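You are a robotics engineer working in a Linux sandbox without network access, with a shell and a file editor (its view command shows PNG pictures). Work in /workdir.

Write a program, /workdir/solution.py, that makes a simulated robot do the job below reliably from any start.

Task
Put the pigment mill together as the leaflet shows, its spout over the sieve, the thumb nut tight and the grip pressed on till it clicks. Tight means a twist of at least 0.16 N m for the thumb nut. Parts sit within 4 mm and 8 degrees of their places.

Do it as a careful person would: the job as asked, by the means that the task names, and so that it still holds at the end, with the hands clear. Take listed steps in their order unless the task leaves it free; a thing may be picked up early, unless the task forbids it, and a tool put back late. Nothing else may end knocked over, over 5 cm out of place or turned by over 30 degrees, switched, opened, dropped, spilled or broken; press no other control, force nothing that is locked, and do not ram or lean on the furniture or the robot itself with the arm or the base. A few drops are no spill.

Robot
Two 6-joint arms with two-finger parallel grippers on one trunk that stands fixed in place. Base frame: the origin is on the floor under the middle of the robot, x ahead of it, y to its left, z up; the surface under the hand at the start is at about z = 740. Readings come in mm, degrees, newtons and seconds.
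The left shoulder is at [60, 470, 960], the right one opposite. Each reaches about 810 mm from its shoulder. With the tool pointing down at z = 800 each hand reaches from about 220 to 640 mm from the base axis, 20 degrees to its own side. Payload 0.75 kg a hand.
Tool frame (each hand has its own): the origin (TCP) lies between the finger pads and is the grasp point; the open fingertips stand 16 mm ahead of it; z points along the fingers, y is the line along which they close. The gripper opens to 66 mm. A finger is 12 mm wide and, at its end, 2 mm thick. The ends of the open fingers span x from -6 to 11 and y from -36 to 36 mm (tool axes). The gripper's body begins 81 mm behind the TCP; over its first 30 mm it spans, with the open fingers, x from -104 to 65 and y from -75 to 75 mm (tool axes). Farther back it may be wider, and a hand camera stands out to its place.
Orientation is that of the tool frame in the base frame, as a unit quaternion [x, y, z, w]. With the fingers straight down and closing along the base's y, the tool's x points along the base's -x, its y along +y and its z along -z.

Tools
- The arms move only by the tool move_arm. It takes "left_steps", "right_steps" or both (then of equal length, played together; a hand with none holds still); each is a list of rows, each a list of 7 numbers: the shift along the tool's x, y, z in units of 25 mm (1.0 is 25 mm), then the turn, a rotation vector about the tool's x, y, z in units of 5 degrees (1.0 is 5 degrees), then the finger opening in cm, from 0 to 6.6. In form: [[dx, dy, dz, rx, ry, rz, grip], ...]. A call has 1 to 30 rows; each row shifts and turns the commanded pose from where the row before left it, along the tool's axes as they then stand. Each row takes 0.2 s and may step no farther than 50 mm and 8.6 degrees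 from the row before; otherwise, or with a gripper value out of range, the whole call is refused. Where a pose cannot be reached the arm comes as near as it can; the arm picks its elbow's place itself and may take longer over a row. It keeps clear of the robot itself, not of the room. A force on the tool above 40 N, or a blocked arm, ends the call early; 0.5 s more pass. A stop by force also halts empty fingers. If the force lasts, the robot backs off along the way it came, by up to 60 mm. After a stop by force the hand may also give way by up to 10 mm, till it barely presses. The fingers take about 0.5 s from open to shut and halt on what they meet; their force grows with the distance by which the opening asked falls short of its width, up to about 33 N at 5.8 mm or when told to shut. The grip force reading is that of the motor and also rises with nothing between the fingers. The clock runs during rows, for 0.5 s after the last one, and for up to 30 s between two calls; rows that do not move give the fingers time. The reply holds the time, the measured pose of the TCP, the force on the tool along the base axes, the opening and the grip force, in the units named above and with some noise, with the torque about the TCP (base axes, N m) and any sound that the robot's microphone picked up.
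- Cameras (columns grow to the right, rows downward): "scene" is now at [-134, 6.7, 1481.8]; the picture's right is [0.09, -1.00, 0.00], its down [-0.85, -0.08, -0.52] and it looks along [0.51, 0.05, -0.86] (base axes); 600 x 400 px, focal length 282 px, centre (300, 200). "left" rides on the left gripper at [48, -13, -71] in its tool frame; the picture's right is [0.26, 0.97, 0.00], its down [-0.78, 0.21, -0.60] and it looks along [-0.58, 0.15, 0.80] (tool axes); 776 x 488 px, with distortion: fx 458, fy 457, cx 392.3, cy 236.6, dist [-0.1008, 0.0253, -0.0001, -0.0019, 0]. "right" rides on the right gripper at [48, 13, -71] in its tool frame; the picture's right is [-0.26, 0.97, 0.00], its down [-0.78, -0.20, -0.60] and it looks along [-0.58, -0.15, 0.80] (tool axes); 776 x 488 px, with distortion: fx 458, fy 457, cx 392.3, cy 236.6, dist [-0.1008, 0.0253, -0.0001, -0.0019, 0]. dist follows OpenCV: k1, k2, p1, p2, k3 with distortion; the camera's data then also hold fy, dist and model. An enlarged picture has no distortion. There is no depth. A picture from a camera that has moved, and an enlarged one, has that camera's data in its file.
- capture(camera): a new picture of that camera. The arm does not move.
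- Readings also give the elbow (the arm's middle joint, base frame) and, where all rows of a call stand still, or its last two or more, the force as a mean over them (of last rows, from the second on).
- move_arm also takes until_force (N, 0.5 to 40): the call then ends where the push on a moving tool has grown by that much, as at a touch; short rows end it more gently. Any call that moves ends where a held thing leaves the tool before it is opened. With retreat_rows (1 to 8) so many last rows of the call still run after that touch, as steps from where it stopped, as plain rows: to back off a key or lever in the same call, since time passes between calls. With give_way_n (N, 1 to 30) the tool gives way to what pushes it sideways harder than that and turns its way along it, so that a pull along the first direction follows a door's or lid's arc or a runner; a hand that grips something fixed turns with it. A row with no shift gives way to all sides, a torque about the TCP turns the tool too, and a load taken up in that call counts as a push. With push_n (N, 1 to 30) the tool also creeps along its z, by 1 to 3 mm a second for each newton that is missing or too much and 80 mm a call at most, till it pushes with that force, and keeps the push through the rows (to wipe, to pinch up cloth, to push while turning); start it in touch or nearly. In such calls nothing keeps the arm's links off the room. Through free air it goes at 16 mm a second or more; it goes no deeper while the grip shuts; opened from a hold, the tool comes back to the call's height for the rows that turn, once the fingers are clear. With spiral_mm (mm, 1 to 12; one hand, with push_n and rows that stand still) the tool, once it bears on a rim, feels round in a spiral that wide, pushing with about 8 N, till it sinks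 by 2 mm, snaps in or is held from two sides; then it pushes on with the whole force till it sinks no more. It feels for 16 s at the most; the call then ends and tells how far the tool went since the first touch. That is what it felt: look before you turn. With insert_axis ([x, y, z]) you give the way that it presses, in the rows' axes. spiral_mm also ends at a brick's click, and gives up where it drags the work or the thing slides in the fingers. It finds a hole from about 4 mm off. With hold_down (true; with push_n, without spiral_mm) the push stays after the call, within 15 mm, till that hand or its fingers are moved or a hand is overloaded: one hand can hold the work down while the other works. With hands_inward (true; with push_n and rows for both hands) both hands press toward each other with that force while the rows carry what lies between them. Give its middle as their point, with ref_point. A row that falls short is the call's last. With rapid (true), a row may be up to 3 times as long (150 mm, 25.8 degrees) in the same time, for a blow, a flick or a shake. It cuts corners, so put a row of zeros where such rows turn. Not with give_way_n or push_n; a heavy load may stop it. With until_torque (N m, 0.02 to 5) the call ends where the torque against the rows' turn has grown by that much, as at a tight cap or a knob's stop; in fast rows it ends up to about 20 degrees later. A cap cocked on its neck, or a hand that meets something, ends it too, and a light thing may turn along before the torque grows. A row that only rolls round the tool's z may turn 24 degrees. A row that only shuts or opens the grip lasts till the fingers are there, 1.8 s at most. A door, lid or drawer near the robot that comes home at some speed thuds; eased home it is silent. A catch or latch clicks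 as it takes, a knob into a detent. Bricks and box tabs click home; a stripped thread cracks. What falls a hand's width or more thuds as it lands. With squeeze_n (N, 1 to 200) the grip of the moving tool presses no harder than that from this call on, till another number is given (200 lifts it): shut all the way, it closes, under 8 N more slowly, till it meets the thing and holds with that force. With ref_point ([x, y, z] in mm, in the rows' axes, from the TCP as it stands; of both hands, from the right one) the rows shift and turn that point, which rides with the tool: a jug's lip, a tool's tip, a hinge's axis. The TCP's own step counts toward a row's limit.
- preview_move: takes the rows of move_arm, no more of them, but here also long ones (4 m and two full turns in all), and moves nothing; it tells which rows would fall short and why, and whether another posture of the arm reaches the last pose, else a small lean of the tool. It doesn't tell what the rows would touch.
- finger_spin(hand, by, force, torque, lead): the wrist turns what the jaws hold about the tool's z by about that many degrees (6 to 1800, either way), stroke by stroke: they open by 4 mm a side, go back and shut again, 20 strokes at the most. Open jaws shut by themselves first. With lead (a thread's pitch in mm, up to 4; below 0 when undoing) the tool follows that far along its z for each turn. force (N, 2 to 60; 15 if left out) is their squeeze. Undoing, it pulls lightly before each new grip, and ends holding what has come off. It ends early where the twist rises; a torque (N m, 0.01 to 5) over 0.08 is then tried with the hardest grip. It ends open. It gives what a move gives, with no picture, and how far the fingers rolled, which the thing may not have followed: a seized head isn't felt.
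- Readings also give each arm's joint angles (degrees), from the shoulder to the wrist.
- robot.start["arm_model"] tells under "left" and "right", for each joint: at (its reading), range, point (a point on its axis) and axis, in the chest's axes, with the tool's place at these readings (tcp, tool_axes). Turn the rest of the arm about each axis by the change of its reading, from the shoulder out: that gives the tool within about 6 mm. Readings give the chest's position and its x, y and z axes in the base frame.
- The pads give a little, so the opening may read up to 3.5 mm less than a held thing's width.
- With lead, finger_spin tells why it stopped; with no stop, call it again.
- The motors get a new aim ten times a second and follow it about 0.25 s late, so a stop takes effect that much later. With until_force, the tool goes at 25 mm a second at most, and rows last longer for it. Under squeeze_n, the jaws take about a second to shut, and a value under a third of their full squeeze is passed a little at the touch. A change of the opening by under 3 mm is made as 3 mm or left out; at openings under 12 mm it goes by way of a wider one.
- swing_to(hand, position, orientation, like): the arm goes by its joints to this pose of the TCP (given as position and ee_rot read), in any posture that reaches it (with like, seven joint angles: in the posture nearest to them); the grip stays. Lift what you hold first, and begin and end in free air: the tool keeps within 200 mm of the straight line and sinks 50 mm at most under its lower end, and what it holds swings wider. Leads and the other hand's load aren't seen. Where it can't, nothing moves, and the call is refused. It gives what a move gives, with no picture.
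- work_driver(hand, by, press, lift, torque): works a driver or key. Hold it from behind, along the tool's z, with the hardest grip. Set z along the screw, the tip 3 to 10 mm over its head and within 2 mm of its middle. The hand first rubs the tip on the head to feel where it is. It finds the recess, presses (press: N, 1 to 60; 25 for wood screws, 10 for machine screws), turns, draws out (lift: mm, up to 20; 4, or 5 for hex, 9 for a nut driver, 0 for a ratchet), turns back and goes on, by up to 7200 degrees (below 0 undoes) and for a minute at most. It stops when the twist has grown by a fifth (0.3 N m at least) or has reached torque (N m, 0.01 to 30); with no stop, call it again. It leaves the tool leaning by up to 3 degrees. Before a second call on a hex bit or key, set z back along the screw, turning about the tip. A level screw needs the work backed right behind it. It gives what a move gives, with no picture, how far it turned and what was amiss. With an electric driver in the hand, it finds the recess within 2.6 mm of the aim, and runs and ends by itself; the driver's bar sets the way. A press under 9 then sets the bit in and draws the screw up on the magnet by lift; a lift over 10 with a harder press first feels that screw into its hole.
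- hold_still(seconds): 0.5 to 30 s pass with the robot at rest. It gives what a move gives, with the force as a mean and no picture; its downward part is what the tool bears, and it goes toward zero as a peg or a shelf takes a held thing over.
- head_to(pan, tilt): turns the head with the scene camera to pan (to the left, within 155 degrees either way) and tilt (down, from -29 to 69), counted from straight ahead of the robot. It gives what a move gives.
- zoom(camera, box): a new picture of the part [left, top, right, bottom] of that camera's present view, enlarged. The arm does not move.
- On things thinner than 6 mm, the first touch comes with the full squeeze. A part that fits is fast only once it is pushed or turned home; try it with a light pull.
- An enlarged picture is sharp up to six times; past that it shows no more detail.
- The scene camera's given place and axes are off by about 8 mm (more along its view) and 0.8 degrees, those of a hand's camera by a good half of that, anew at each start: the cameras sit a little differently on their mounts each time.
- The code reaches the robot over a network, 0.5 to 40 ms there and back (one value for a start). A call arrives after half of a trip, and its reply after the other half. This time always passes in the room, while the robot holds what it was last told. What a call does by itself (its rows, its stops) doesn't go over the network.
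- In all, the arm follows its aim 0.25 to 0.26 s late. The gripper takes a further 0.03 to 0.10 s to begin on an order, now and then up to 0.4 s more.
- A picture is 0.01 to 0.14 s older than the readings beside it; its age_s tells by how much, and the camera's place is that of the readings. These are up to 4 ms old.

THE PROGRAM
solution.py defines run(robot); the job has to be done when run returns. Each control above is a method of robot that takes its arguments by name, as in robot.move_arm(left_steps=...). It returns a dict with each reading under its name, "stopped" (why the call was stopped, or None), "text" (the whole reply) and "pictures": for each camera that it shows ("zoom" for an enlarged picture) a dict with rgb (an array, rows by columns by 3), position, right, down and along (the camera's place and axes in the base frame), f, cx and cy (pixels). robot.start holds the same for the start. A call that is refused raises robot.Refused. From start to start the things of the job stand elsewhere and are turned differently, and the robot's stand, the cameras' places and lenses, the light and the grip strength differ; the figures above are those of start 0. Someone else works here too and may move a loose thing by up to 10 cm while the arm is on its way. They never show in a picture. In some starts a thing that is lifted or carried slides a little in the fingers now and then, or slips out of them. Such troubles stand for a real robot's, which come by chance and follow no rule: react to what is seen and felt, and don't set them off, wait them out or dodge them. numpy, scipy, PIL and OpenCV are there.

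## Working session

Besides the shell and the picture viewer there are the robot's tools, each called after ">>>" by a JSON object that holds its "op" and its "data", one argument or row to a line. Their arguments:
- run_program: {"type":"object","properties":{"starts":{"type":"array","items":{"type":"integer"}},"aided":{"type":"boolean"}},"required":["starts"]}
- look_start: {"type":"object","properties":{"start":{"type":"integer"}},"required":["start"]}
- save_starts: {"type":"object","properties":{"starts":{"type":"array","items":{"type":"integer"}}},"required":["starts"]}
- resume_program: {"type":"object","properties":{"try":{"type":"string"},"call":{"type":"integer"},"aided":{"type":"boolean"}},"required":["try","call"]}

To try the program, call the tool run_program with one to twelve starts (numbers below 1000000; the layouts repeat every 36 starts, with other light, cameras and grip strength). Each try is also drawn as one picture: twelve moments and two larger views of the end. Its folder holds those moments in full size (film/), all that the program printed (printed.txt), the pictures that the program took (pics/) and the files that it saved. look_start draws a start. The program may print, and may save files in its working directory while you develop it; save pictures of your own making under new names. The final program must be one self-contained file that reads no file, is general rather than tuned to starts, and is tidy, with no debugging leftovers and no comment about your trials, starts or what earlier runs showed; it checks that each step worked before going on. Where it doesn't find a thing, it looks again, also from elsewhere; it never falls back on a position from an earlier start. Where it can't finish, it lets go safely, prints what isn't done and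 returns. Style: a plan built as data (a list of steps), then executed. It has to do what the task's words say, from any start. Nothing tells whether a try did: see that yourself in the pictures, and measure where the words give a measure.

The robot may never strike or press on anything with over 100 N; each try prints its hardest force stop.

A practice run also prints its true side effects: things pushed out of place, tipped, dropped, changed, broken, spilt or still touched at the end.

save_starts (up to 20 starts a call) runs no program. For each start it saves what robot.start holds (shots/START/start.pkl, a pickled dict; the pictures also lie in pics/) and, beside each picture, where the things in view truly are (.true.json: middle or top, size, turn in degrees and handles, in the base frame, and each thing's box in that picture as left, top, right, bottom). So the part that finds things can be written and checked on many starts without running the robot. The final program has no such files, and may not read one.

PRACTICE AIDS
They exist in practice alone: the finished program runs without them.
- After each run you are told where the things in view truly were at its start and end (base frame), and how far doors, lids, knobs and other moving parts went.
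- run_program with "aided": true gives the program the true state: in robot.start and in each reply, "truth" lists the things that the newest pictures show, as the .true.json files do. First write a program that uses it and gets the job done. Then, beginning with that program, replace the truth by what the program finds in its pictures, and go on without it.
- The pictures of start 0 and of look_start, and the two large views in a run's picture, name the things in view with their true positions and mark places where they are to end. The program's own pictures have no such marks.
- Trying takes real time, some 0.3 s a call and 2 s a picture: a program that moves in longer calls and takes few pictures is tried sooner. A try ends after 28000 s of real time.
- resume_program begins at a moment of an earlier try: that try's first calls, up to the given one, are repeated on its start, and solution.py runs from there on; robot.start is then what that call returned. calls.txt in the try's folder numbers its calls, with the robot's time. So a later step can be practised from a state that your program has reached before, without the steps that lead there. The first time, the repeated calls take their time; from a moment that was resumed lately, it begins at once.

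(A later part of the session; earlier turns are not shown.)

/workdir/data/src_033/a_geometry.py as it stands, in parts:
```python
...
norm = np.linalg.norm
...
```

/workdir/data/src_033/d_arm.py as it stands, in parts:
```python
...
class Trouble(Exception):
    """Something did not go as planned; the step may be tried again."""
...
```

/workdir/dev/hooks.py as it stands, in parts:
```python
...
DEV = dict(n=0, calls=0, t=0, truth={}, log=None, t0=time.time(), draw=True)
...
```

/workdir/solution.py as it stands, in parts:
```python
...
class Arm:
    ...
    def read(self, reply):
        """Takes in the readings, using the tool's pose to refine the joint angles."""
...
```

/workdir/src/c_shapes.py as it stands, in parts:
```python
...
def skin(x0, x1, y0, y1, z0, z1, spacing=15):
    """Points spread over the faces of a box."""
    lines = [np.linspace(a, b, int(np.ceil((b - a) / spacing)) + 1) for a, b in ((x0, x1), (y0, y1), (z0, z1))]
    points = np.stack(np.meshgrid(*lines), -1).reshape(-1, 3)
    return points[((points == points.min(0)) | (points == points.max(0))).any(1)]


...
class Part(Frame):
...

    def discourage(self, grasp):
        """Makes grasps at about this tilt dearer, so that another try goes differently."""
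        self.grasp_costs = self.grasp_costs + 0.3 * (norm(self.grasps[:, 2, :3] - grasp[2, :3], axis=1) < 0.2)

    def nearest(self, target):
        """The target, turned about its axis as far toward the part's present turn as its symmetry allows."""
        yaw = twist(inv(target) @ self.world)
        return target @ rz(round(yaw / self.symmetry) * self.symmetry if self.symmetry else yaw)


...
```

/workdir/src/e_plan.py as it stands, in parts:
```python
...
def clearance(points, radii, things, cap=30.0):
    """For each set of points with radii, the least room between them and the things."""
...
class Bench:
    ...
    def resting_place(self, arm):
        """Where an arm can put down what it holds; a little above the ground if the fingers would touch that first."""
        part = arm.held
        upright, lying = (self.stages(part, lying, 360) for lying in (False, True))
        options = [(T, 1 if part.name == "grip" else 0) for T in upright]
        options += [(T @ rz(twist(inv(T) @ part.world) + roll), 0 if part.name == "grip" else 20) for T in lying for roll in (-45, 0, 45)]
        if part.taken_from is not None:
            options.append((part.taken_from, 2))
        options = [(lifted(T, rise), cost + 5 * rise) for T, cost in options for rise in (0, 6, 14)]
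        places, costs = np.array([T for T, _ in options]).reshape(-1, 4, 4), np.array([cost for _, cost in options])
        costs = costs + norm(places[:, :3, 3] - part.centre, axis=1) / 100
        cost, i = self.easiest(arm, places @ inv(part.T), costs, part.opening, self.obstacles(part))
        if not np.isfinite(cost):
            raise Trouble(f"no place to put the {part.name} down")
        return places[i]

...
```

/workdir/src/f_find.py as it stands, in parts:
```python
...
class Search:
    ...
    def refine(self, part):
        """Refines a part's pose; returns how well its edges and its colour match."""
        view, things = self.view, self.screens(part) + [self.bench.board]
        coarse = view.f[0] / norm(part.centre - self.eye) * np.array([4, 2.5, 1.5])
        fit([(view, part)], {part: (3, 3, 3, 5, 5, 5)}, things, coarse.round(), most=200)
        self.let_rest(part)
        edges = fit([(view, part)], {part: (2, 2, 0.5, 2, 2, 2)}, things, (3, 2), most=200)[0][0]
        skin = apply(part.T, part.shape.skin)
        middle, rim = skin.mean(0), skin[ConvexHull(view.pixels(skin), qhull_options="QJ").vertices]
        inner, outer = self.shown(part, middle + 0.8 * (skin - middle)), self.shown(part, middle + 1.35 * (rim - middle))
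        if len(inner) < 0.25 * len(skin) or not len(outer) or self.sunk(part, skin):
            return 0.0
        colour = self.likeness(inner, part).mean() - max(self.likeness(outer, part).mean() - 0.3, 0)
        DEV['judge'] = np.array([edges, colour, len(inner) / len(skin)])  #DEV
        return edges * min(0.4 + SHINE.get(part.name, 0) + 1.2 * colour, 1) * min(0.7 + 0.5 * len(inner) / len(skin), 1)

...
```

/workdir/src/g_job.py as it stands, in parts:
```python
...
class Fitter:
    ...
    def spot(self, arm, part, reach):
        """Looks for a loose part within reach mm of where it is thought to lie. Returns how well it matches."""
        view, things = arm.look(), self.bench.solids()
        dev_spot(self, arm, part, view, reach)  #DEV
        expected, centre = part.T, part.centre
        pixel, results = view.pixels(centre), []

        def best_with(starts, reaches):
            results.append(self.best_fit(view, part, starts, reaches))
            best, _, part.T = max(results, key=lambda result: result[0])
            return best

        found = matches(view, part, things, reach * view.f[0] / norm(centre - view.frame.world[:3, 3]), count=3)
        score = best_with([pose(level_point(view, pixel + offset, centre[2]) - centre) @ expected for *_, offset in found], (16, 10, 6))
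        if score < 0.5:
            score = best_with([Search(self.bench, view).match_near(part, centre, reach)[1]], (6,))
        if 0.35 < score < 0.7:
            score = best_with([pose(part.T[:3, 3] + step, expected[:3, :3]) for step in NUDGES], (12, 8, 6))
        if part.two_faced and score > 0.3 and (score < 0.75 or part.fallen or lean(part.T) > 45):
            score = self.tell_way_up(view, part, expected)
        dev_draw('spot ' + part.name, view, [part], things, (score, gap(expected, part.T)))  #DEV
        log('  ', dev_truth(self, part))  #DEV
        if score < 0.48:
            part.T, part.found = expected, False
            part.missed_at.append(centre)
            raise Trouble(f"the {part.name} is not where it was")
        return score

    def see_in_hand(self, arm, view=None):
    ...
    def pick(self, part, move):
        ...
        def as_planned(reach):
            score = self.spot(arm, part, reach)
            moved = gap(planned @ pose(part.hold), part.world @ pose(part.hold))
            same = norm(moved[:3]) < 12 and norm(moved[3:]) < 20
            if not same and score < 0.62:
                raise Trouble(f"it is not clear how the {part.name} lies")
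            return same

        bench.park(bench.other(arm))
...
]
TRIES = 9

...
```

>>> {"op": "resume_program", "data": {
  "try": "037_start201",
  "call": 645,
  "aided": true
}}

```text
start 201: the program ran to its end; ended at 1633 s after 327 calls; force stops 0; side effects: none; picture: runs/038_start201/film.png
truly, at the start (base frame, mm): china cup middle [339.0, -226.0, 769.0], turned -166.0 degrees; brass sieve middle [329.0, 60.0, 762.0], turned 107.0 degrees; copper pan middle [610.0, 415.0, 761.0], turned -15.0 degrees; grey bed stone middle [374.0, 390.0, 768.0], turned -90.0 degrees; red runner stone middle [400.0, 285.0, 769.0], turned -18.0 degrees; crank arm middle [539.0, -203.0, 780.0], turned -90.0 degrees; brass collar middle [374.0, 190.0, 759.0], turned -1.0 degrees; thumb nut middle [446.0, -88.0, 760.0], turned 14.0 degrees; wooden grip middle [481.0, -333.0, 765.0], turned 144.0 degrees; mill stand middle [474.0, 50.0, 835.0], turned -90.0 degrees; mill work board middle [444.0, 55.0, 751.0], turned -90.0 degrees
truly, at the end (base frame, mm): china cup middle [475.0, 4.0, 781.0], turned 25.0 degrees; brass sieve middle [476.0, 4.0, 801.0], turned 77.0 degrees; copper pan middle [476.0, 78.0, 833.0], turned -90.0 degrees; grey bed stone middle [475.0, 90.0, 843.0], turned -90.0 degrees; red runner stone middle [475.0, 91.0, 876.0], turned 90.0 degrees; crank arm middle [474.0, 108.0, 901.0], turned -90.0 degrees; brass collar middle [475.0, 91.0, 902.0], turned 63.0 degrees; thumb nut middle [475.0, 91.0, 917.0], turned 160.0 degrees; wooden grip middle [474.0, 169.0, 920.0], turned -153.0 degrees; blue work t-shirt middle [482.0, 602.0, 784.0], its own corners (two of the hem, then the upper outer ends) [[576.0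, 610.0, 744.0], [472.0, 583.0, 742.0], [563.0, 731.0, 752.0], [551.0, 543.0, 741.0]], the middle of its top edge [372.0, 634.0, 744.0], 12% lying open
Could not screw the thumb nut tight: the thumb nut is nowhere to be seen.
Could not screw the thumb nut tight: the thumb nut is nowhere to be seen.
The mill is put together.
```

>>> {"op": "resume_program", "data": {
  "try": "037_start205",
  "call": 618,
  "aided": true
}}

```text
start 205: the program ran to its end; ended at 1100 s after 166 calls; force stops 0; side effects: none; picture: runs/039_start205/film.png
truly, at the start (base frame, mm): china cup middle [283.0, -427.0, 765.0], turned -120.0 degrees; brass sieve middle [295.0, -313.0, 762.0], turned -146.0 degrees; copper pan middle [558.0, 307.0, 763.0], turned 117.0 degrees; grey bed stone middle [551.0, 132.0, 768.0], turned 102.0 degrees; red runner stone middle [405.0, 109.0, 769.0], turned 141.0 degrees; crank arm middle [539.0, -303.0, 780.0], turned -90.0 degrees; brass collar middle [448.0, 180.0, 759.0], turned 6.0 degrees; thumb nut middle [378.0, -417.0, 760.0], turned 134.0 degrees; wooden grip middle [421.0, -284.0, 765.0], turned 52.0 degrees; mill stand middle [474.0, -50.0, 835.0], turned -90.0 degrees; mill work board middle [444.0, -45.0, 751.0], turned -90.0 degrees; blue work t-shirt middle [482.0, 503.0, 784.0], its own corners (two of the hem, then the upper outer ends) [[576.0, 511.0, 744.0], [471.0, 484.0, 742.0], [563.0, 631.0, 752.0], [551.0, 443.0, 741.0]], the middle of its top edge [372.0, 534.0, 744.0], 12% lying open
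truly, at the end (base frame, mm): china cup middle [475.0, -97.0, 781.0], turned -88.0 degrees; brass sieve middle [475.0, -97.0, 801.0], turned 109.0 degrees; copper pan middle [475.0, -23.0, 833.0], turned -89.0 degrees; grey bed stone middle [474.0, -10.0, 843.0], turned 91.0 degrees; red runner stone middle [475.0, -10.0, 876.0], turned 92.0 degrees; crank arm middle [475.0, 5.0, 901.0], turned -89.0 degrees; brass collar middle [475.0, -11.0, 902.0], turned -83.0 degrees; thumb nut middle [326.0, 86.0, 767.0], turned 180.0 degrees; wooden grip middle [426.0, -287.0, 765.0], turned -28.0 degrees; blue work t-shirt middle [482.0, 503.0, 784.0], its own corners (two of the hem, then the upper outer ends) [[576.0, 511.0, 744.0], [471.0, 484.0, 742.0], [563.0, 631.0, 752.0], [551.0, 443.0, 741.0]], the middle of its top edge [372.0, 534.0, 744.0], 12% lying open
Could not screw the thumb nut tight: it is not clear how the thumb nut lies.
Could not screw the thumb nut tight: the thumb nut is nowhere to be seen.
Could not screw the thumb nut tight: it is not clear how the thumb nut lies.
Could not screw the thumb nut tight: it is not clear how the thumb nut lies.
Could not screw the thumb nut tight: no hand can get at the thumb nut.
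Could not screw the thumb nut tight: no hand can get at the thumb nut.
Could not screw the thumb nut tight: no hand can get at the thumb nut.
Could not screw the thumb nut tight: no hand can get at the thumb nut.
Could not screw the thumb nut tight: no hand can get at the thumb nut.
Not done: screw the thumb nut tight; press the grip on till it clicks; take the hands away.
```

```bash
cd /workdir && grep -E "find thumb|spot|way up|true|TROUBLE|OTHERWISE|route" runs/039_start205/log.txt | sed 's/(<<run_path.*>,//' | cut -c1-150 | head -50; ls runs/039_start205/v | grep spot
```

```text
[630 0s 804] find thumb nut 0.53 [607.98 132.5  756.85] 140.0 
[630 0s 806] route thumb nut 7.95 [(2.74, 'left'), (1.2, 'left')] [[613.0, 133.0, 763.0], [340.0, 143.0, 768.0], [480.0, -3.0, 909.0]]
[632 940s 815] way up thumb nut [ 0.23  0.54  1.    0.2   0.5  -1.  ]
[632 940s 815] #2 spot thumb nut 0.54 [ -7.71 -19.81   7.05  -2.87   1.08   2.49]
[632 940s 815]    true [ -96. -148.   15.] yaw -90 tilt 90 | mine [-113.65  120.78   11.94] yaw 88.8 tilt 139.1
[632 940s 815] TROUBLE screw_on  'thumb nut') it is not clear how the thumb nut lies 
[649 950s 830] find thumb nut 0.4 [600.16 112.12 764.03] 139.0 
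[651 958s 839] find thumb nut 0.5 [600.16 112.12 764.03] 139.0 
[653 967s 849] find thumb nut 0.32 [600.16 112.12 764.03] 139.0 
[657 982s 863] find thumb nut 0.34 [600.16 112.12 764.03] 139.0 
[661 997s 876] find thumb nut 0.37 [600.16 112.12 764.03] 139.0 
[663 1002s 882] find thumb nut 0.36 [600.16 112.12 764.03] 139.0 
[667 1013s 893] find thumb nut 0.43 [600.16 112.12 764.03] 139.0 
[669 1021s 902] find thumb nut 0.29 [600.16 112.12 764.03] 139.0 
[671 1028s 911] find thumb nut 0.38 [600.16 112.12 764.03] 139.0 
[671 1028s 911] TROUBLE screw_on  'thumb nut') the thumb nut is nowhere to be seen 
[687 1036s 925] find thumb nut 0.49 [607.93 130.55 756.68] 140.0 
[687 1036s 927] route thumb nut 7.77 [(2.56, 'left'), (1.2, 'left')] [[613.0, 131.0, 763.0], [337.0, 146.0, 768.0], [480.0, -3.0, 909.0]]
[689 1049s 938] way up thumb nut [ 0.19  0.51 -0.79  0.23  0.53  0.76]
[689 1049s 938] #5 spot thumb nut 0.53 [ 22.17   5.7  -11.42  86.02  39.34  52.81]
[689 1049s 938]    true [ -96. -148.   15.] yaw -90 tilt 90 | mine [-136.97  148.07   -1.77] yaw -172.5 tilt 99.6
[689 1049s 938] TROUBLE screw_on  'thumb nut') it is not clear how the thumb nut lies 
[706 1061s 951] route thumb nut 10.09 [(10.09, 'left')] [[636.0, 137.0, 752.0], [480.0, -3.0, 909.0]]
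[709 1071s 960] way up thumb nut [ 0.21  0.54  0.99  0.12  0.43 -0.99]
[709 1071s 960] #7 spot thumb nut 0.54 [  2.47 -16.48  -1.46  -0.76   5.95   0.33]
[709 1071s 960]    true [ -96. -148.   15.] yaw -90 tilt 90 | mine [-120.36  150.3    -2.33] yaw -172.3 tilt 93.6
[709 1071s 960] TROUBLE screw_on  'thumb nut') it is not clear how the thumb nut lies 
[726 1083s 974] TROUBLE screw_on  'thumb nut') no hand can get at the thumb nut 
[740 1087s 984] TROUBLE screw_on  'thumb nut') no hand can get at the thumb nut 
[754 1090s 992] TROUBLE screw_on  'thumb nut') no hand can get at the thumb nut 
[768 1093s 1000] TROUBLE screw_on  'thumb nut') no hand can get at the thumb nut 
[782 1096s 1008] TROUBLE screw_on  'thumb nut') no hand can get at the thumb nut 
002_spot_thumb_nut.jpg
005_spot_thumb_nut.jpg
007_spot_thumb_nut.jpg
```

```bash
cd /workdir && ls runs/039_start205/v | head -4; python3 - <<'E'
import cv2,numpy as np,glob
a=cv2.imread(sorted(glob.glob('runs/039_start205/v/*parts.jpg'))[0]); b=cv2.imread('runs/039_start205/v/002_spot_thumb_nut.jpg')
a=cv2.resize(a,None,fx=1100/a.shape[1],fy=1100/a.shape[1],interpolation=cv2.INTER_AREA); b=cv2.resize(b,(int(b.shape[1]*a.shape[0]/b.shape[0]),a.shape[0]),interpolation=cv2.INTER_AREA)
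cv2.imwrite('/tmp/m.jpg',np.hstack([a,b]))
E
```

```text
001_parts.jpg
002_spot_thumb_nut.jpg
003_parts.jpg
004_parts.jpg
```

View /tmp/m.jpg

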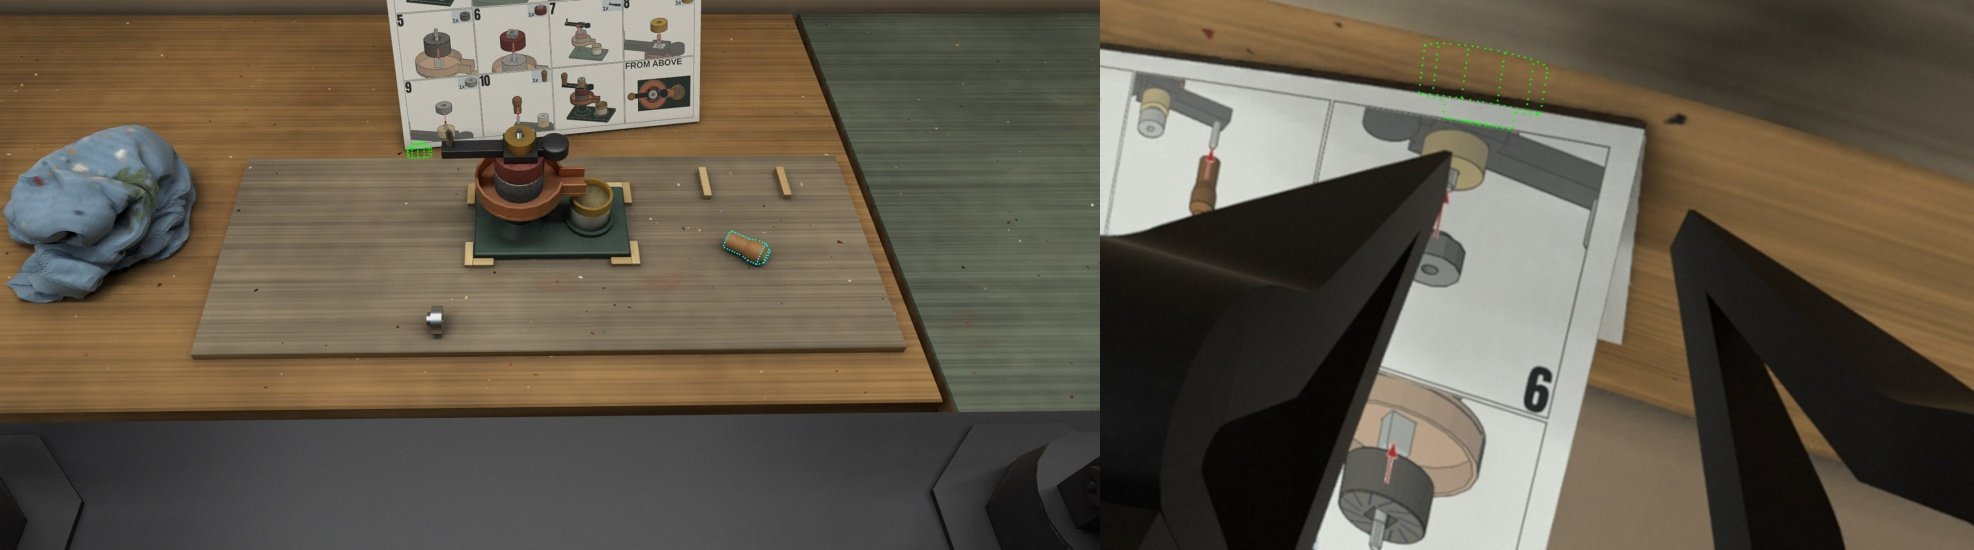

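```bash
cd /workdir && python3 - <<'E'
import sys; sys.path.insert(0,'dev'); from ed import Ed
with Ed('src/c_shapes.py') as e:
    e.rep('''    def discourage(self, grasp):''','''    def miss(self, expected):
        """Notes that the part was not found in this pose, so that it is looked for anew, and rather elsewhere."""
        self.T, self.found = expected, False
        self.missed_at.append(self.centre)

    def discourage(self, grasp):''')
with Ed('src/e_plan.py') as e:
    e.rep('''        if not np.isfinite(cost):
            raise Trouble(f"no hand can get at the {part.name}")''','''        if not np.isfinite(cost):
            part.miss(part.T)
            raise Trouble(f"no hand can get at the {part.name}")''')
with Ed('src/f_find.py') as e:
    e.rep('''        DEV['judge'] =''','''        if clearance(skin[None], np.zeros(len(skin)), [self.bench.leaflet])[0] < 10:
            edges *= 0.8  # its border and its drawings have edges of their own
        DEV['judge'] =''')
with Ed('src/g_job.py') as e:
    e.rep('''        if score < 0.48:
            part.T, part.found = expected, False
            part.missed_at.append(centre)
            raise Trouble(f"the {part.name} is not where it was")
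        return score''','''        if score < 0.48:
            part.miss(expected)
            raise Trouble(f"the {part.name} is not where it was")
        seen, part.T = part.T, expected
        part.T = part.nearest(seen)
        return score''')
    e.rep('''            if not same and score < 0.62:
''','''            if not same and score < 0.62:
                if norm(moved[:3]) >= 12:
                    part.miss(planned)
''')
    e.rep("TRIES = 9","TRIES = 12")
E
grep -n "def twist" -A8 src/a_geometry.py; cat dev/det.py | head -30; python3 dev/build.py r
```

```text
98:def twist(T):
99-    """A pose's turn about its z axis, once that is set upright."""
100-    return heading((turn_onto(T[:3, 2], UP) @ T)[:3, 0])
101-
102-
103-def polygon(radius, sides, phase=0.0):
104-    a = np.radians(phase) + np.arange(sides) * 2 * np.pi / sides
105-    return radius * np.c_[np.cos(a), np.sin(a)]
106-
exec(open('/workdir/dev/sv.py').read())
GT,_=pickle.load(open('/workdir/data/survey/gt.pkl','rb'))
ORDER=['pan','crank','runner stone','cup','bed stone','sieve','collar','grip','thumb nut']
ims=[]; DEV['log']=open('/dev/null','w'); DEV['all']=False
for n in map(int,sys.argv[2:]):
    f,v,s=survey(n); t0=time.time(); S=Search(f.bench,v); out=[]
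    tr=s['truth']; st=tr['mill stand']; move=f.bench.stand.T@inv(pose(st['centre'])@rz(st['yaw'])@shift(-40,0,-83))
    for k in sorted(ORDER,key=lambda k:-f.parts[k].radius):
        p=f.parts[k]; DEV['res']=[]; S.find(p,False); sc=DEV['score']
        t=tr[TRUE[k]]; c=p.shape.corners; d=apply(p.T,(c.min(0)+c.max(0))/2)-apply(move,t['centre'])
        best=max(DEV['res'],key=lambda r:r[0],default=(0,0))
        other=max([r[0] for r in DEV['res'] if norm(r[2][:3,3]-p.T[:3,3])>60],default=0)
        alt=max([r[0] for r in DEV['res'] if norm(r[2][:3,3]-p.T[:3,3])<=60 and angle_between(r[2][:3,2],p.T[:3,2])>20],default=0)
        dy=wrap(twist(inv(move)@p.T)-t['yaw'],p.symmetry) if p.symmetry else 0
        bad=norm(d)>4 or abs(lean(p.T)-t['tilt'])>6 or abs(dy)>6 or sc<.5 or other>sc-.2
        if bad: print(n,k,f'{sc:.2f}',best[1],f'other {other:.2f} alt {alt:.2f}',d,f"tilt {lean(p.T):.0f}/{t['tilt']} dyaw {dy:.0f}"); ims.append(crop(v,p,W=300,H=240)); o=max([r for r in DEV['res'] if norm(r[2][:3,3]-p.T[:3,3])>60],key=lambda r:r[0],default=(0,0,p.T)); ims.append(crop(v,Frame(o[2],shape=p.shape),W=300,H=240)); print('    other',o[1],o[2][:3,3],lean(o[2]).round())
        p.found=False; T=p.T; bl=S.blobs(p,12); rank=np.argmin(norm(bl-apply(GT[n][k],p.middle),axis=1)); p.found=sc>.5; out.append(f'{sc:.2f}/{other:.2f}/{alt:.2f}#{rank}')
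    print(n,f'{time.time()-t0:.0f}s',*out,flush=True)
if ims: sheet(ims,6,f'/tmp/m{sys.argv[1]}.jpg')
```

>>> {"op": "resume_program", "data": {
  "try": "037_start205",
  "call": 618,
  "aided": true
}}

```text
start 205: the program ran to its end; ended at 1542 s after 353 calls; force stops 0; side effects: none; picture: runs/040_start205/film.png
truly, at the start (base frame, mm): china cup middle [283.0, -427.0, 765.0], turned -120.0 degrees; brass sieve middle [295.0, -313.0, 762.0], turned -146.0 degrees; copper pan middle [558.0, 307.0, 763.0], turned 117.0 degrees; grey bed stone middle [551.0, 132.0, 768.0], turned 102.0 degrees; red runner stone middle [405.0, 109.0, 769.0], turned 141.0 degrees; crank arm middle [539.0, -303.0, 780.0], turned -90.0 degrees; brass collar middle [448.0, 180.0, 759.0], turned 6.0 degrees; thumb nut middle [378.0, -417.0, 760.0], turned 134.0 degrees; wooden grip middle [421.0, -284.0, 765.0], turned 52.0 degrees; mill stand middle [474.0, -50.0, 835.0], turned -90.0 degrees; mill work board middle [444.0, -45.0, 751.0], turned -90.0 degrees; blue work t-shirt middle [482.0, 503.0, 784.0], its own corners (two of the hem, then the upper outer ends) [[576.0, 511.0, 744.0], [471.0, 484.0, 742.0], [563.0, 631.0, 752.0], [551.0, 443.0, 741.0]], the middle of its top edge [372.0, 534.0, 744.0], 12% lying open
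truly, at the end (base frame, mm): china cup middle [476.0, -97.0, 781.0], turned -88.0 degrees; brass sieve middle [476.0, -97.0, 801.0], turned 109.0 degrees; copper pan middle [476.0, -23.0, 833.0], turned -90.0 degrees; grey bed stone middle [476.0, -9.0, 843.0], turned 90.0 degrees; red runner stone middle [476.0, -10.0, 876.0], turned 91.0 degrees; crank arm middle [476.0, 6.0, 901.0], turned -90.0 degrees; brass collar middle [476.0, -9.0, 902.0], turned -82.0 degrees; thumb nut middle [475.0, -9.0, 917.0], turned -157.0 degrees; wooden grip middle [476.0, 68.0, 920.0], turned 158.0 degrees; blue work t-shirt middle [482.0, 503.0, 784.0], its own corners (two of the hem, then the upper outer ends) [[576.0, 511.0, 744.0], [471.0, 484.0, 742.0], [563.0, 631.0, 752.0], [551.0, 443.0, 741.0]], the middle of its top edge [372.0, 534.0, 744.0], 12% lying open
Could not screw the thumb nut tight: the thumb nut is nowhere to be seen.
Could not screw the thumb nut tight: the thumb nut is nowhere to be seen.
The mill is put together.
```

```bash
cd /workdir && grep -n "def turn_onto" -A9 src/a_geometry.py; python3 dev/build.py final && cp solution.py data/final_v3.py && rm -rf data/src_v3 && cp -r src data/src_v3 && grep -nE "DEV|log\(|dev_|checkpoint|pickle|open\(|truth" solution.py; python3 - <<'E'
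import ast,re,collections
s=open('solution.py').read(); t=ast.parse(s); c=collections.Counter(re.findall(r'\w+',s))
print('once-only names:',[n.name for n in ast.walk(t) if isinstance(n,(ast.FunctionDef,ast.ClassDef)) and c[n.name]<2], [x.id for n in t.body if isinstance(n,ast.Assign) for x in ast.walk(n.targets[0]) if isinstance(x,ast.Name) and c[x.id]<2])
print(len(s.splitlines()),'lines; longest',max(map(len,s.splitlines())))
exec(s,{})
E
head -24 solution.py
```

```text
93:def turn_onto(a, b):
94-    """The smallest rotation that takes direction a to direction b."""
95-    return turn(unit(np.cross(a, b)) * angle_between(a, b))
96-
97-
98-def twist(T):
99-    """A pose's turn about its z axis, once that is set upright."""
100-    return heading((turn_onto(T[:3, 2], UP) @ T)[:3, 0])
101-
102-
289:        self.tones = cv2.transform(np.log(cv2.GaussianBlur(np.float32(self.rgb) + 25, (0, 0), 0.7)), self.TONE_MIX)
once-only names: [] []
2418 lines; longest 149
import itertools
import re
from collections import namedtuple

import cv2
import numpy as np
from scipy.ndimage import maximum_filter, median_filter
from scipy.optimize import least_squares
from scipy.sparse.csgraph import dijkstra
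from scipy.spatial import ConvexHull
from scipy.spatial.transform import Rotation

# ----------------------------------------------------------------------------
# Poses: 4 x 4 matrices, lengths in mm, angles in degrees
# ----------------------------------------------------------------------------

UP = np.array([0.0, 0.0, 1.0])
norm = np.linalg.norm
inv = np.linalg.inv


def unit(v):
    return np.asarray(v, float) / max(norm(v), 1e-12)
```

>>> {"op": "run_program", "data": {
  "starts": [4020,4021,4022,4023,4024,4025,4026,4027,4028,4029]
}}

```text
start 4020: the program ran to its end; ended at 1141 s after 715 calls; force stops 0; side effects: none; picture: runs/041_start4020/film.png
truly, at the start (base frame, mm): china cup middle [438.0, -148.0, 769.0], turned 0.0 degrees; brass sieve middle [364.0, 29.0, 762.0], turned 110.0 degrees; copper pan middle [638.0, 372.0, 763.0], turned 123.0 degrees; grey bed stone middle [399.0, 426.0, 768.0], turned 145.0 degrees; red runner stone middle [437.0, 325.0, 769.0], turned 51.0 degrees; crank arm middle [589.0, -203.0, 780.0], turned -90.0 degrees; brass collar middle [528.0, 197.0, 759.0], turned 75.0 degrees; thumb nut middle [379.0, -343.0, 760.0], turned 168.0 degrees; wooden grip middle [481.0, -354.0, 760.0], turned -69.0 degrees; mill stand middle [524.0, 50.0, 835.0], turned -90.0 degrees; mill work board middle [494.0, 55.0, 751.0], turned -90.0 degrees
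truly, at the end (base frame, mm): china cup middle [525.0, 3.0, 781.0], turned 31.0 degrees; brass sieve middle [526.0, 3.0, 801.0], turned 36.0 degrees; copper pan middle [524.0, 78.0, 833.0], turned -90.0 degrees; grey bed stone middle [523.0, 91.0, 843.0], turned 1.0 degrees; red runner stone middle [524.0, 91.0, 876.0], turned 92.0 degrees; crank arm middle [525.0, 107.0, 901.0], turned -88.0 degrees; brass collar middle [524.0, 90.0, 902.0], turned 90.0 degrees; thumb nut middle [524.0, 90.0, 917.0], turned -127.0 degrees; wooden grip middle [522.0, 169.0, 920.0], turned 78.0 degrees
The mill is put together.

start 4021: the program ran to its end; ended at 1082 s after 773 calls; force stops 0; side effects: none; picture: runs/041_start4021/film.png
truly, at the start (base frame, mm): china cup middle [283.0, -427.0, 765.0], turned -120.0 degrees; brass sieve middle [295.0, -313.0, 762.0], turned -146.0 degrees; copper pan middle [558.0, 307.0, 763.0], turned 117.0 degrees; grey bed stone middle [551.0, 132.0, 768.0], turned 102.0 degrees; red runner stone middle [405.0, 109.0, 769.0], turned 141.0 degrees; crank arm middle [539.0, -303.0, 780.0], turned -90.0 degrees; brass collar middle [448.0, 180.0, 759.0], turned 6.0 degrees; thumb nut middle [378.0, -417.0, 760.0], turned 134.0 degrees; wooden grip middle [421.0, -284.0, 765.0], turned 51.0 degrees; mill stand middle [474.0, -50.0, 835.0], turned -90.0 degrees; mill work board middle [444.0, -45.0, 751.0], turned -90.0 degrees
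truly, at the end (base frame, mm): china cup middle [476.0, -97.0, 781.0], turned 147.0 degrees; brass sieve middle [477.0, -98.0, 801.0], turned 93.0 degrees; copper pan middle [476.0, -22.0, 833.0], turned -90.0 degrees; grey bed stone middle [476.0, -9.0, 843.0], turned 90.0 degrees; red runner stone middle [476.0, -9.0, 876.0], turned 90.0 degrees; crank arm middle [477.0, 7.0, 901.0], turned -90.0 degrees; brass collar middle [476.0, -9.0, 902.0], turned 52.0 degrees; thumb nut middle [475.0, -9.0, 917.0], turned 47.0 degrees; wooden grip middle [477.0, 68.0, 920.0], turned 169.0 degrees; blue work t-shirt middle [482.0, 502.0, 784.0], its own corners (two of the hem, then the upper outer ends) [[576.0, 510.0, 744.0], [472.0, 483.0, 742.0], [563.0, 631.0, 752.0], [551.0, 443.0, 741.0]], the middle of its top edge [372.0, 534.0, 744.0], 12% lying open
The mill is put together.

start 4022: the program ran to its end; ended at 976 s after 638 calls; force stops 0; side effects: none; picture: runs/041_start4022/film.png
truly, at the start (base frame, mm): china cup middle [328.0, -388.0, 769.0], turned -25.0 degrees; brass sieve middle [319.0, -45.0, 762.0], turned 110.0 degrees; copper pan middle [586.0, 355.0, 763.0], turned 93.0 degrees; grey bed stone middle [406.0, 344.0, 768.0], turned -176.0 degrees; red runner stone middle [406.0, 230.0, 769.0], turned -94.0 degrees; crank arm middle [539.0, -253.0, 780.0], turned -90.0 degrees; brass collar middle [568.0, 155.0, 759.0], turned 42.0 degrees; thumb nut middle [381.0, 112.0, 760.0], turned 111.0 degrees; wooden grip middle [454.0, -291.0, 765.0], turned 4.0 degrees; mill stand middle [474.0, 0.0, 835.0], turned -90.0 degrees; mill work board middle [444.0, 5.0, 751.0], turned -90.0 degrees
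truly, at the end (base frame, mm): china cup middle [474.0, -47.0, 781.0], turned -144.0 degrees; brass sieve middle [474.0, -46.0, 801.0], turned 20.0 degrees; copper pan middle [475.0, 27.0, 833.0], turned -90.0 degrees; grey bed stone middle [475.0, 41.0, 843.0], turned -89.0 degrees; red runner stone middle [475.0, 41.0, 876.0], turned 1.0 degrees; crank arm middle [476.0, 58.0, 901.0], turned -89.0 degrees; brass collar middle [475.0, 41.0, 902.0], turned 42.0 degrees; thumb nut middle [474.0, 40.0, 917.0], turned -163.0 degrees; wooden grip middle [475.0, 119.0, 920.0], turned 173.0 degrees; blue work t-shirt middle [482.0, 552.0, 784.0], its own corners (two of the hem, then the upper outer ends) [[576.0, 560.0, 744.0], [472.0, 533.0, 742.0], [563.0, 681.0, 752.0], [551.0, 493.0, 741.0]], the middle of its top edge [372.0, 584.0, 744.0], 12% lying open
Could not put the pan on the post, its spout over the sieve: the pan is not where it was.
The mill is put together.

start 4023: the program ran to its end; ended at 1094 s after 793 calls; force stops 0; side effects: none; picture: runs/041_start4023/film.png
truly, at the start (base frame, mm): china cup middle [328.0, -274.0, 764.0], turned -57.0 degrees; brass sieve middle [456.0, -98.0, 762.0], turned 3.0 degrees; copper pan middle [607.0, 376.0, 763.0], turned 44.0 degrees; grey bed stone middle [449.0, 420.0, 768.0], turned 60.0 degrees; red runner stone middle [446.0, 276.0, 769.0], turned -63.0 degrees; crank arm middle [589.0, -203.0, 780.0], turned -90.0 degrees; brass collar middle [619.0, 253.0, 759.0], turned 153.0 degrees; thumb nut middle [403.0, 125.0, 760.0], turned -77.0 degrees; wooden grip middle [386.0, -136.0, 765.0], turned -11.0 degrees; mill work board middle [494.0, 55.0, 751.0], turned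 -90.0 degrees; mill stand middle [524.0, 50.0, 835.0], turned -90.0 degrees
truly, at the end (base frame, mm): china cup middle [525.0, 3.0, 781.0], turned 144.0 degrees; brass sieve middle [526.0, 4.0, 801.0], turned 65.0 degrees; copper pan middle [524.0, 77.0, 833.0], turned -90.0 degrees; grey bed stone middle [524.0, 91.0, 843.0], turned 0.0 degrees; red runner stone middle [525.0, 90.0, 876.0], turned 1.0 degrees; crank arm middle [524.0, 107.0, 901.0], turned -89.0 degrees; brass collar middle [525.0, 90.0, 902.0], turned 123.0 degrees; thumb nut middle [524.0, 90.0, 917.0], turned -9.0 degrees; wooden grip middle [523.0, 168.0, 920.0], turned 154.0 degrees
Could not put the cup into the ring: the right arm was stopped: stopped in row 16 (right hand): the held thing left the tool; the commanded pose is now the measured one.
Could not press the grip on till it clicks: the left arm was stopped: stopped in row 8 (left hand): the held thing left the tool; the commanded pose is now the measured one.
The mill is put together.

start 4024: the program ran to its end; ended at 1027 s after 676 calls; force stops 0; side effects: none; picture: runs/041_start4024/film.png
truly, at the start (base frame, mm): china cup middle [405.0, -202.0, 769.0], turned 114.0 degrees; brass sieve middle [445.0, 24.0, 762.0], turned -180.0 degrees; copper pan middle [578.0, 417.0, 763.0], turned -90.0 degrees; grey bed stone middle [469.0, 404.0, 768.0], turned -145.0 degrees; red runner stone middle [615.0, 287.0, 769.0], turned -174.0 degrees; crank arm middle [639.0, -153.0, 780.0], turned -90.0 degrees; brass collar middle [484.0, 257.0, 759.0], turned -117.0 degrees; thumb nut middle [409.0, -125.0, 760.0], turned -125.0 degrees; wooden grip middle [518.0, -134.0, 765.0], turned -38.0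 degrees; mill stand middle [574.0, 100.0, 835.0], turned -90.0 degrees; mill work board middle [544.0, 105.0, 751.0], turned -90.0 degrees
truly, at the end (base frame, mm): china cup middle [576.0, 54.0, 781.0], turned 54.0 degrees; brass sieve middle [577.0, 54.0, 801.0], turned -178.0 degrees; copper pan middle [574.0, 128.0, 833.0], turned -90.0 degrees; grey bed stone middle [574.0, 141.0, 843.0], turned -90.0 degrees; red runner stone middle [574.0, 141.0, 876.0], turned -179.0 degrees; crank arm middle [575.0, 157.0, 901.0], turned -89.0 degrees; brass collar middle [574.0, 141.0, 902.0], turned 153.0 degrees; thumb nut middle [575.0, 141.0, 917.0], turned 28.0 degrees; wooden grip middle [574.0, 218.0, 920.0], turned -133.0 degrees
The mill is put together.

start 4025: the program ran to its end; ended at 996 s after 660 calls; force stops 0; side effects: none; picture: runs/041_start4025/film.png
truly, at the start (base frame, mm): china cup middle [285.0, -284.0, 766.0], turned -140.0 degrees; brass sieve middle [465.0, -189.0, 762.0], turned 107.0 degrees; copper pan middle [605.0, 313.0, 761.0], turned 50.0 degrees; grey bed stone middle [372.0, 312.0, 768.0], turned -111.0 degrees; red runner stone middle [345.0, 395.0, 769.0], turned -89.0 degrees; crank arm middle [539.0, -253.0, 780.0], turned -90.0 degrees; brass collar middle [568.0, 144.0, 759.0], turned 12.0 degrees; thumb nut middle [280.0, -61.0, 751.0], turned -140.0 degrees; wooden grip middle [391.0, -93.0, 765.0], turned -7.0 degrees; mill stand middle [474.0, 0.0, 835.0], turned -90.0 degrees; mill work board middle [444.0, 5.0, 751.0], turned -90.0 degrees; blue work t-shirt middle [482.0, 553.0, 784.0], its own corners (two of the hem, then the upper outer ends) [[576.0, 561.0, 744.0],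 [471.0, 534.0, 742.0], [563.0, 681.0, 752.0], [551.0, 493.0, 741.0]], the middle of its top edge [372.0, 584.0, 744.0], 12% lying open; mill leaflet middle [724.0, -73.0, 873.0], turned -93.0 degrees
truly, at the end (base frame, mm): china cup middle [474.0, -49.0, 781.0], turned 124.0 degrees; brass sieve middle [474.0, -49.0, 801.0], turned 121.0 degrees; copper pan middle [475.0, 26.0, 833.0], turned -90.0 degrees; grey bed stone middle [475.0, 39.0, 843.0], turned 180.0 degrees; red runner stone middle [475.0, 38.0, 876.0], turned 0.0 degrees; crank arm middle [475.0, 54.0, 901.0], turned -90.0 degrees; brass collar middle [475.0, 38.0, 902.0], turned 11.0 degrees; thumb nut middle [475.0, 39.0, 917.0], turned 127.0 degrees; wooden grip middle [474.0, 116.0, 920.0], turned -123.0 degrees; blue work t-shirt middle [482.0, 553.0, 784.0], its own corners (two of the hem, then the upper outer ends) [[576.0, 561.0, 744.0], [471.0, 534.0, 742.0], [563.0, 681.0, 752.0], [551.0, 493.0, 741.0]], the middle of its top edge [372.0, 584.0, 744.0], 12% lying open
Could not put the sieve on the cup: the right arm was stopped: stopped in row 7 (right hand): the held thing left the tool; the commanded pose is now the measured one.
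The mill is put together.

start 4026: the program ran to its end; ended at 1091 s after 708 calls; force stops 0; side effects: none; picture: runs/041_start4026/film.png
truly, at the start (base frame, mm): china cup middle [520.0, -264.0, 769.0], turned 9.0 degrees; brass sieve middle [380.0, -29.0, 757.0], turned 164.0 degrees; copper pan middle [648.0, 373.0, 763.0], turned -115.0 degrees; grey bed stone middle [509.0, 380.0, 768.0], turned -123.0 degrees; red runner stone middle [449.0, 244.0, 769.0], turned -3.0 degrees; crank arm middle [639.0, -203.0, 780.0], turned -90.0 degrees; brass collar middle [559.0, 249.0, 759.0], turned -177.0 degrees; thumb nut middle [468.0, 19.0, 760.0], turned -141.0 degrees; wooden grip middle [459.0, -103.0, 765.0], turned -96.0 degrees; mill stand middle [574.0, 50.0, 835.0], turned -90.0 degrees; mill work board middle [544.0, 55.0, 751.0], turned -90.0 degrees
truly, at the end (base frame, mm): china cup middle [576.0, 2.0, 781.0], turned 54.0 degrees; brass sieve middle [576.0, 2.0, 801.0], turned 57.0 degrees; copper pan middle [575.0, 76.0, 833.0], turned -90.0 degrees; grey bed stone middle [575.0, 89.0, 843.0], turned 180.0 degrees; red runner stone middle [575.0, 90.0, 876.0], turned 90.0 degrees; crank arm middle [576.0, 106.0, 901.0], turned -90.0 degrees; brass collar middle [575.0, 89.0, 902.0], turned 108.0 degrees; thumb nut middle [575.0, 90.0, 917.0], turned -13.0 degrees; wooden grip middle [576.0, 167.0, 920.0], turned 110.0 degrees
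The mill is put together.

start 4027: the program ran to its end; ended at 989 s after 651 calls; force stops 0; side effects: none; picture: runs/041_start4027/film.png
truly, at the start (base frame, mm): china cup middle [434.0, -173.0, 769.0], turned -161.0 degrees; brass sieve middle [482.0, -377.0, 762.0], turned -144.0 degrees; copper pan middle [567.0, 309.0, 763.0], turned 152.0 degrees; grey bed stone middle [435.0, 326.0, 768.0], turned 153.0 degrees; red runner stone middle [384.0, 161.0, 769.0], turned 26.0 degrees; crank arm middle [539.0, -253.0, 780.0], turned -90.0 degrees; brass collar middle [442.0, 230.0, 759.0], turned 173.0 degrees; thumb nut middle [368.0, -31.0, 760.0], turned 24.0 degrees; wooden grip middle [321.0, -158.0, 765.0], turned -128.0 degrees; mill stand middle [474.0, 0.0, 835.0], turned -90.0 degrees; mill work board middle [444.0, 5.0, 751.0], turned -90.0 degrees; mill leaflet middle [742.0, -5.0, 873.0], turned -91.0 degrees; blue work t-shirt middle [482.0, 553.0, 784.0], its own corners (two of the hem, then the upper outer ends) [[576.0, 561.0, 744.0], [471.0, 534.0, 742.0], [563.0, 681.0, 752.0], [551.0, 493.0, 741.0]], the middle of its top edge [372.0, 584.0, 744.0], 12% lying open
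truly, at the end (base frame, mm): china cup middle [474.0, -49.0, 781.0], turned -81.0 degrees; brass sieve middle [475.0, -48.0, 801.0], turned -56.0 degrees; copper pan middle [475.0, 27.0, 833.0], turned -90.0 degrees; grey bed stone middle [475.0, 40.0, 843.0], turned -179.0 degrees; red runner stone middle [476.0, 39.0, 876.0], turned 91.0 degrees; crank arm middle [475.0, 56.0, 901.0], turned -90.0 degrees; brass collar middle [475.0, 40.0, 902.0], turned 83.0 degrees; thumb nut middle [475.0, 40.0, 917.0], turned 160.0 degrees; wooden grip middle [475.0, 117.0, 920.0], turned -127.0 degrees; blue work t-shirt middle [482.0, 553.0, 784.0], its own corners (two of the hem, then the upper outer ends) [[576.0, 561.0, 744.0], [471.0, 534.0, 742.0], [563.0, 681.0, 752.0], [551.0, 493.0, 741.0]], the middle of its top edge [372.0, 584.0, 744.0], 12% lying open
The mill is put together.

start 4028: the program ran to its end; ended at 1033 s after 729 calls; force stops 0; side effects: none; picture: runs/041_start4028/film.png
truly, at the start (base frame, mm): china cup middle [405.0, -165.0, 769.0], turned -165.0 degrees; brass sieve middle [503.0, -282.0, 762.0], turned -159.0 degrees; copper pan middle [544.0, 142.0, 763.0], turned -67.0 degrees; grey bed stone middle [494.0, 280.0, 768.0], turned 106.0 degrees; red runner stone middle [590.0, 281.0, 769.0], turned -46.0 degrees; crank arm middle [589.0, -303.0, 780.0], turned -90.0 degrees; brass collar middle [669.0, 254.0, 747.0], turned -26.0 degrees; thumb nut middle [436.0, -50.0, 760.0], turned -173.0 degrees; wooden grip middle [430.0, -287.0, 765.0], turned -93.0 degrees; mill stand middle [524.0, -50.0, 835.0], turned -90.0 degrees; mill work board middle [494.0, -45.0, 751.0], turned -90.0 degrees
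truly, at the end (base frame, mm): china cup middle [525.0, -97.0, 781.0], turned -46.0 degrees; brass sieve middle [525.0, -97.0, 801.0], turned 96.0 degrees; copper pan middle [525.0, -23.0, 833.0], turned -90.0 degrees; grey bed stone middle [525.0, -10.0, 843.0], turned 0.0 degrees; red runner stone middle [525.0, -11.0, 876.0], turned 0.0 degrees; crank arm middle [526.0, 6.0, 901.0], turned -90.0 degrees; brass collar middle [525.0, -11.0, 902.0], turned -81.0 degrees; thumb nut middle [524.0, -10.0, 917.0], turned -18.0 degrees; wooden grip middle [526.0, 67.0, 920.0], turned -133.0 degrees
The mill is put together.

start 4029: the program ran to its end; ended at 1018 s after 637 calls; force stops 0; side effects: none; picture: runs/041_start4029/film.png
truly, at the start (base frame, mm): china cup middle [447.0, -121.0, 769.0], turned 168.0 degrees; brass sieve middle [356.0, 223.0, 762.0], turned -126.0 degrees; copper pan middle [584.0, 480.0, 763.0], turned 166.0 degrees; grey bed stone middle [417.0, 406.0, 768.0], turned -169.0 degrees; red runner stone middle [405.0, 317.0, 769.0], turned -107.0 degrees; crank arm middle [539.0, -103.0, 780.0], turned -90.0 degrees; brass collar middle [513.0, 368.0, 759.0], turned 125.0 degrees; thumb nut middle [401.0, -14.0, 760.0], turned -171.0 degrees; wooden grip middle [455.0, -290.0, 753.0], turned 137.0 degrees; mill work board middle [444.0, 155.0, 751.0], turned -90.0 degrees; mill stand middle [474.0, 150.0, 835.0], turned -90.0 degrees
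truly, at the end (base frame, mm): china cup middle [474.0, 102.0, 781.0], turned 108.0 degrees; brass sieve middle [474.0, 101.0, 801.0], turned 131.0 degrees; copper pan middle [473.0, 178.0, 833.0], turned -90.0 degrees; grey bed stone middle [473.0, 190.0, 843.0], turned 180.0 degrees; red runner stone middle [472.0, 191.0, 876.0], turned -89.0 degrees; crank arm middle [472.0, 208.0, 901.0], turned -90.0 degrees; brass collar middle [473.0, 190.0, 902.0], turned 5.0 degrees; thumb nut middle [473.0, 191.0, 917.0], turned -93.0 degrees; wooden grip middle [471.0, 269.0, 920.0], turned -7.0 degrees
The mill is put together.
```

```bash
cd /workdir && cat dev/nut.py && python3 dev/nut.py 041
```

```text
# how the nut's last strokes ended, from calls.txt: python3 dev/nut.py 032
import sys,glob,re
for r in sorted(sum((glob.glob(f'runs/{a}*') for a in sys.argv[1:]),[])):
    L=[l.split() for l in open(r+'/calls.txt')]
    s=''.join({'move_arm':'m','swing_to':'s','capture':'c','zoom':'z'}.get(l[3],'?') for l in L)
    ms=list(re.finditer(r'mmm(sm+|m+)sczz',s))
    stops=[m for m in ms if m.group(1)[0]=='s']
    print(r[5:],' '.join(('STOP@%d'%(m.start()+2) if m.group(1)[0]=='s' else '-') for m in ms[-9:]))
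041_start4020 - - - - - - STOP@622 STOP@632
041_start4021 - - - - - - - STOP@663 STOP@673
041_start4022 - - - - - - STOP@566 STOP@576
041_start4023 - - - - - - STOP@664 STOP@674
041_start4024 - - - - - - STOP@566 STOP@576
041_start4025 - - - - - - - STOP@568 STOP@578
041_start4026 - - - - - - STOP@597 STOP@607
041_start4027 - - - - - - - STOP@562 STOP@572
041_start4028 - - - - - - - STOP@652 STOP@662
041_start4029 - - - - - - - STOP@563 STOP@573
```

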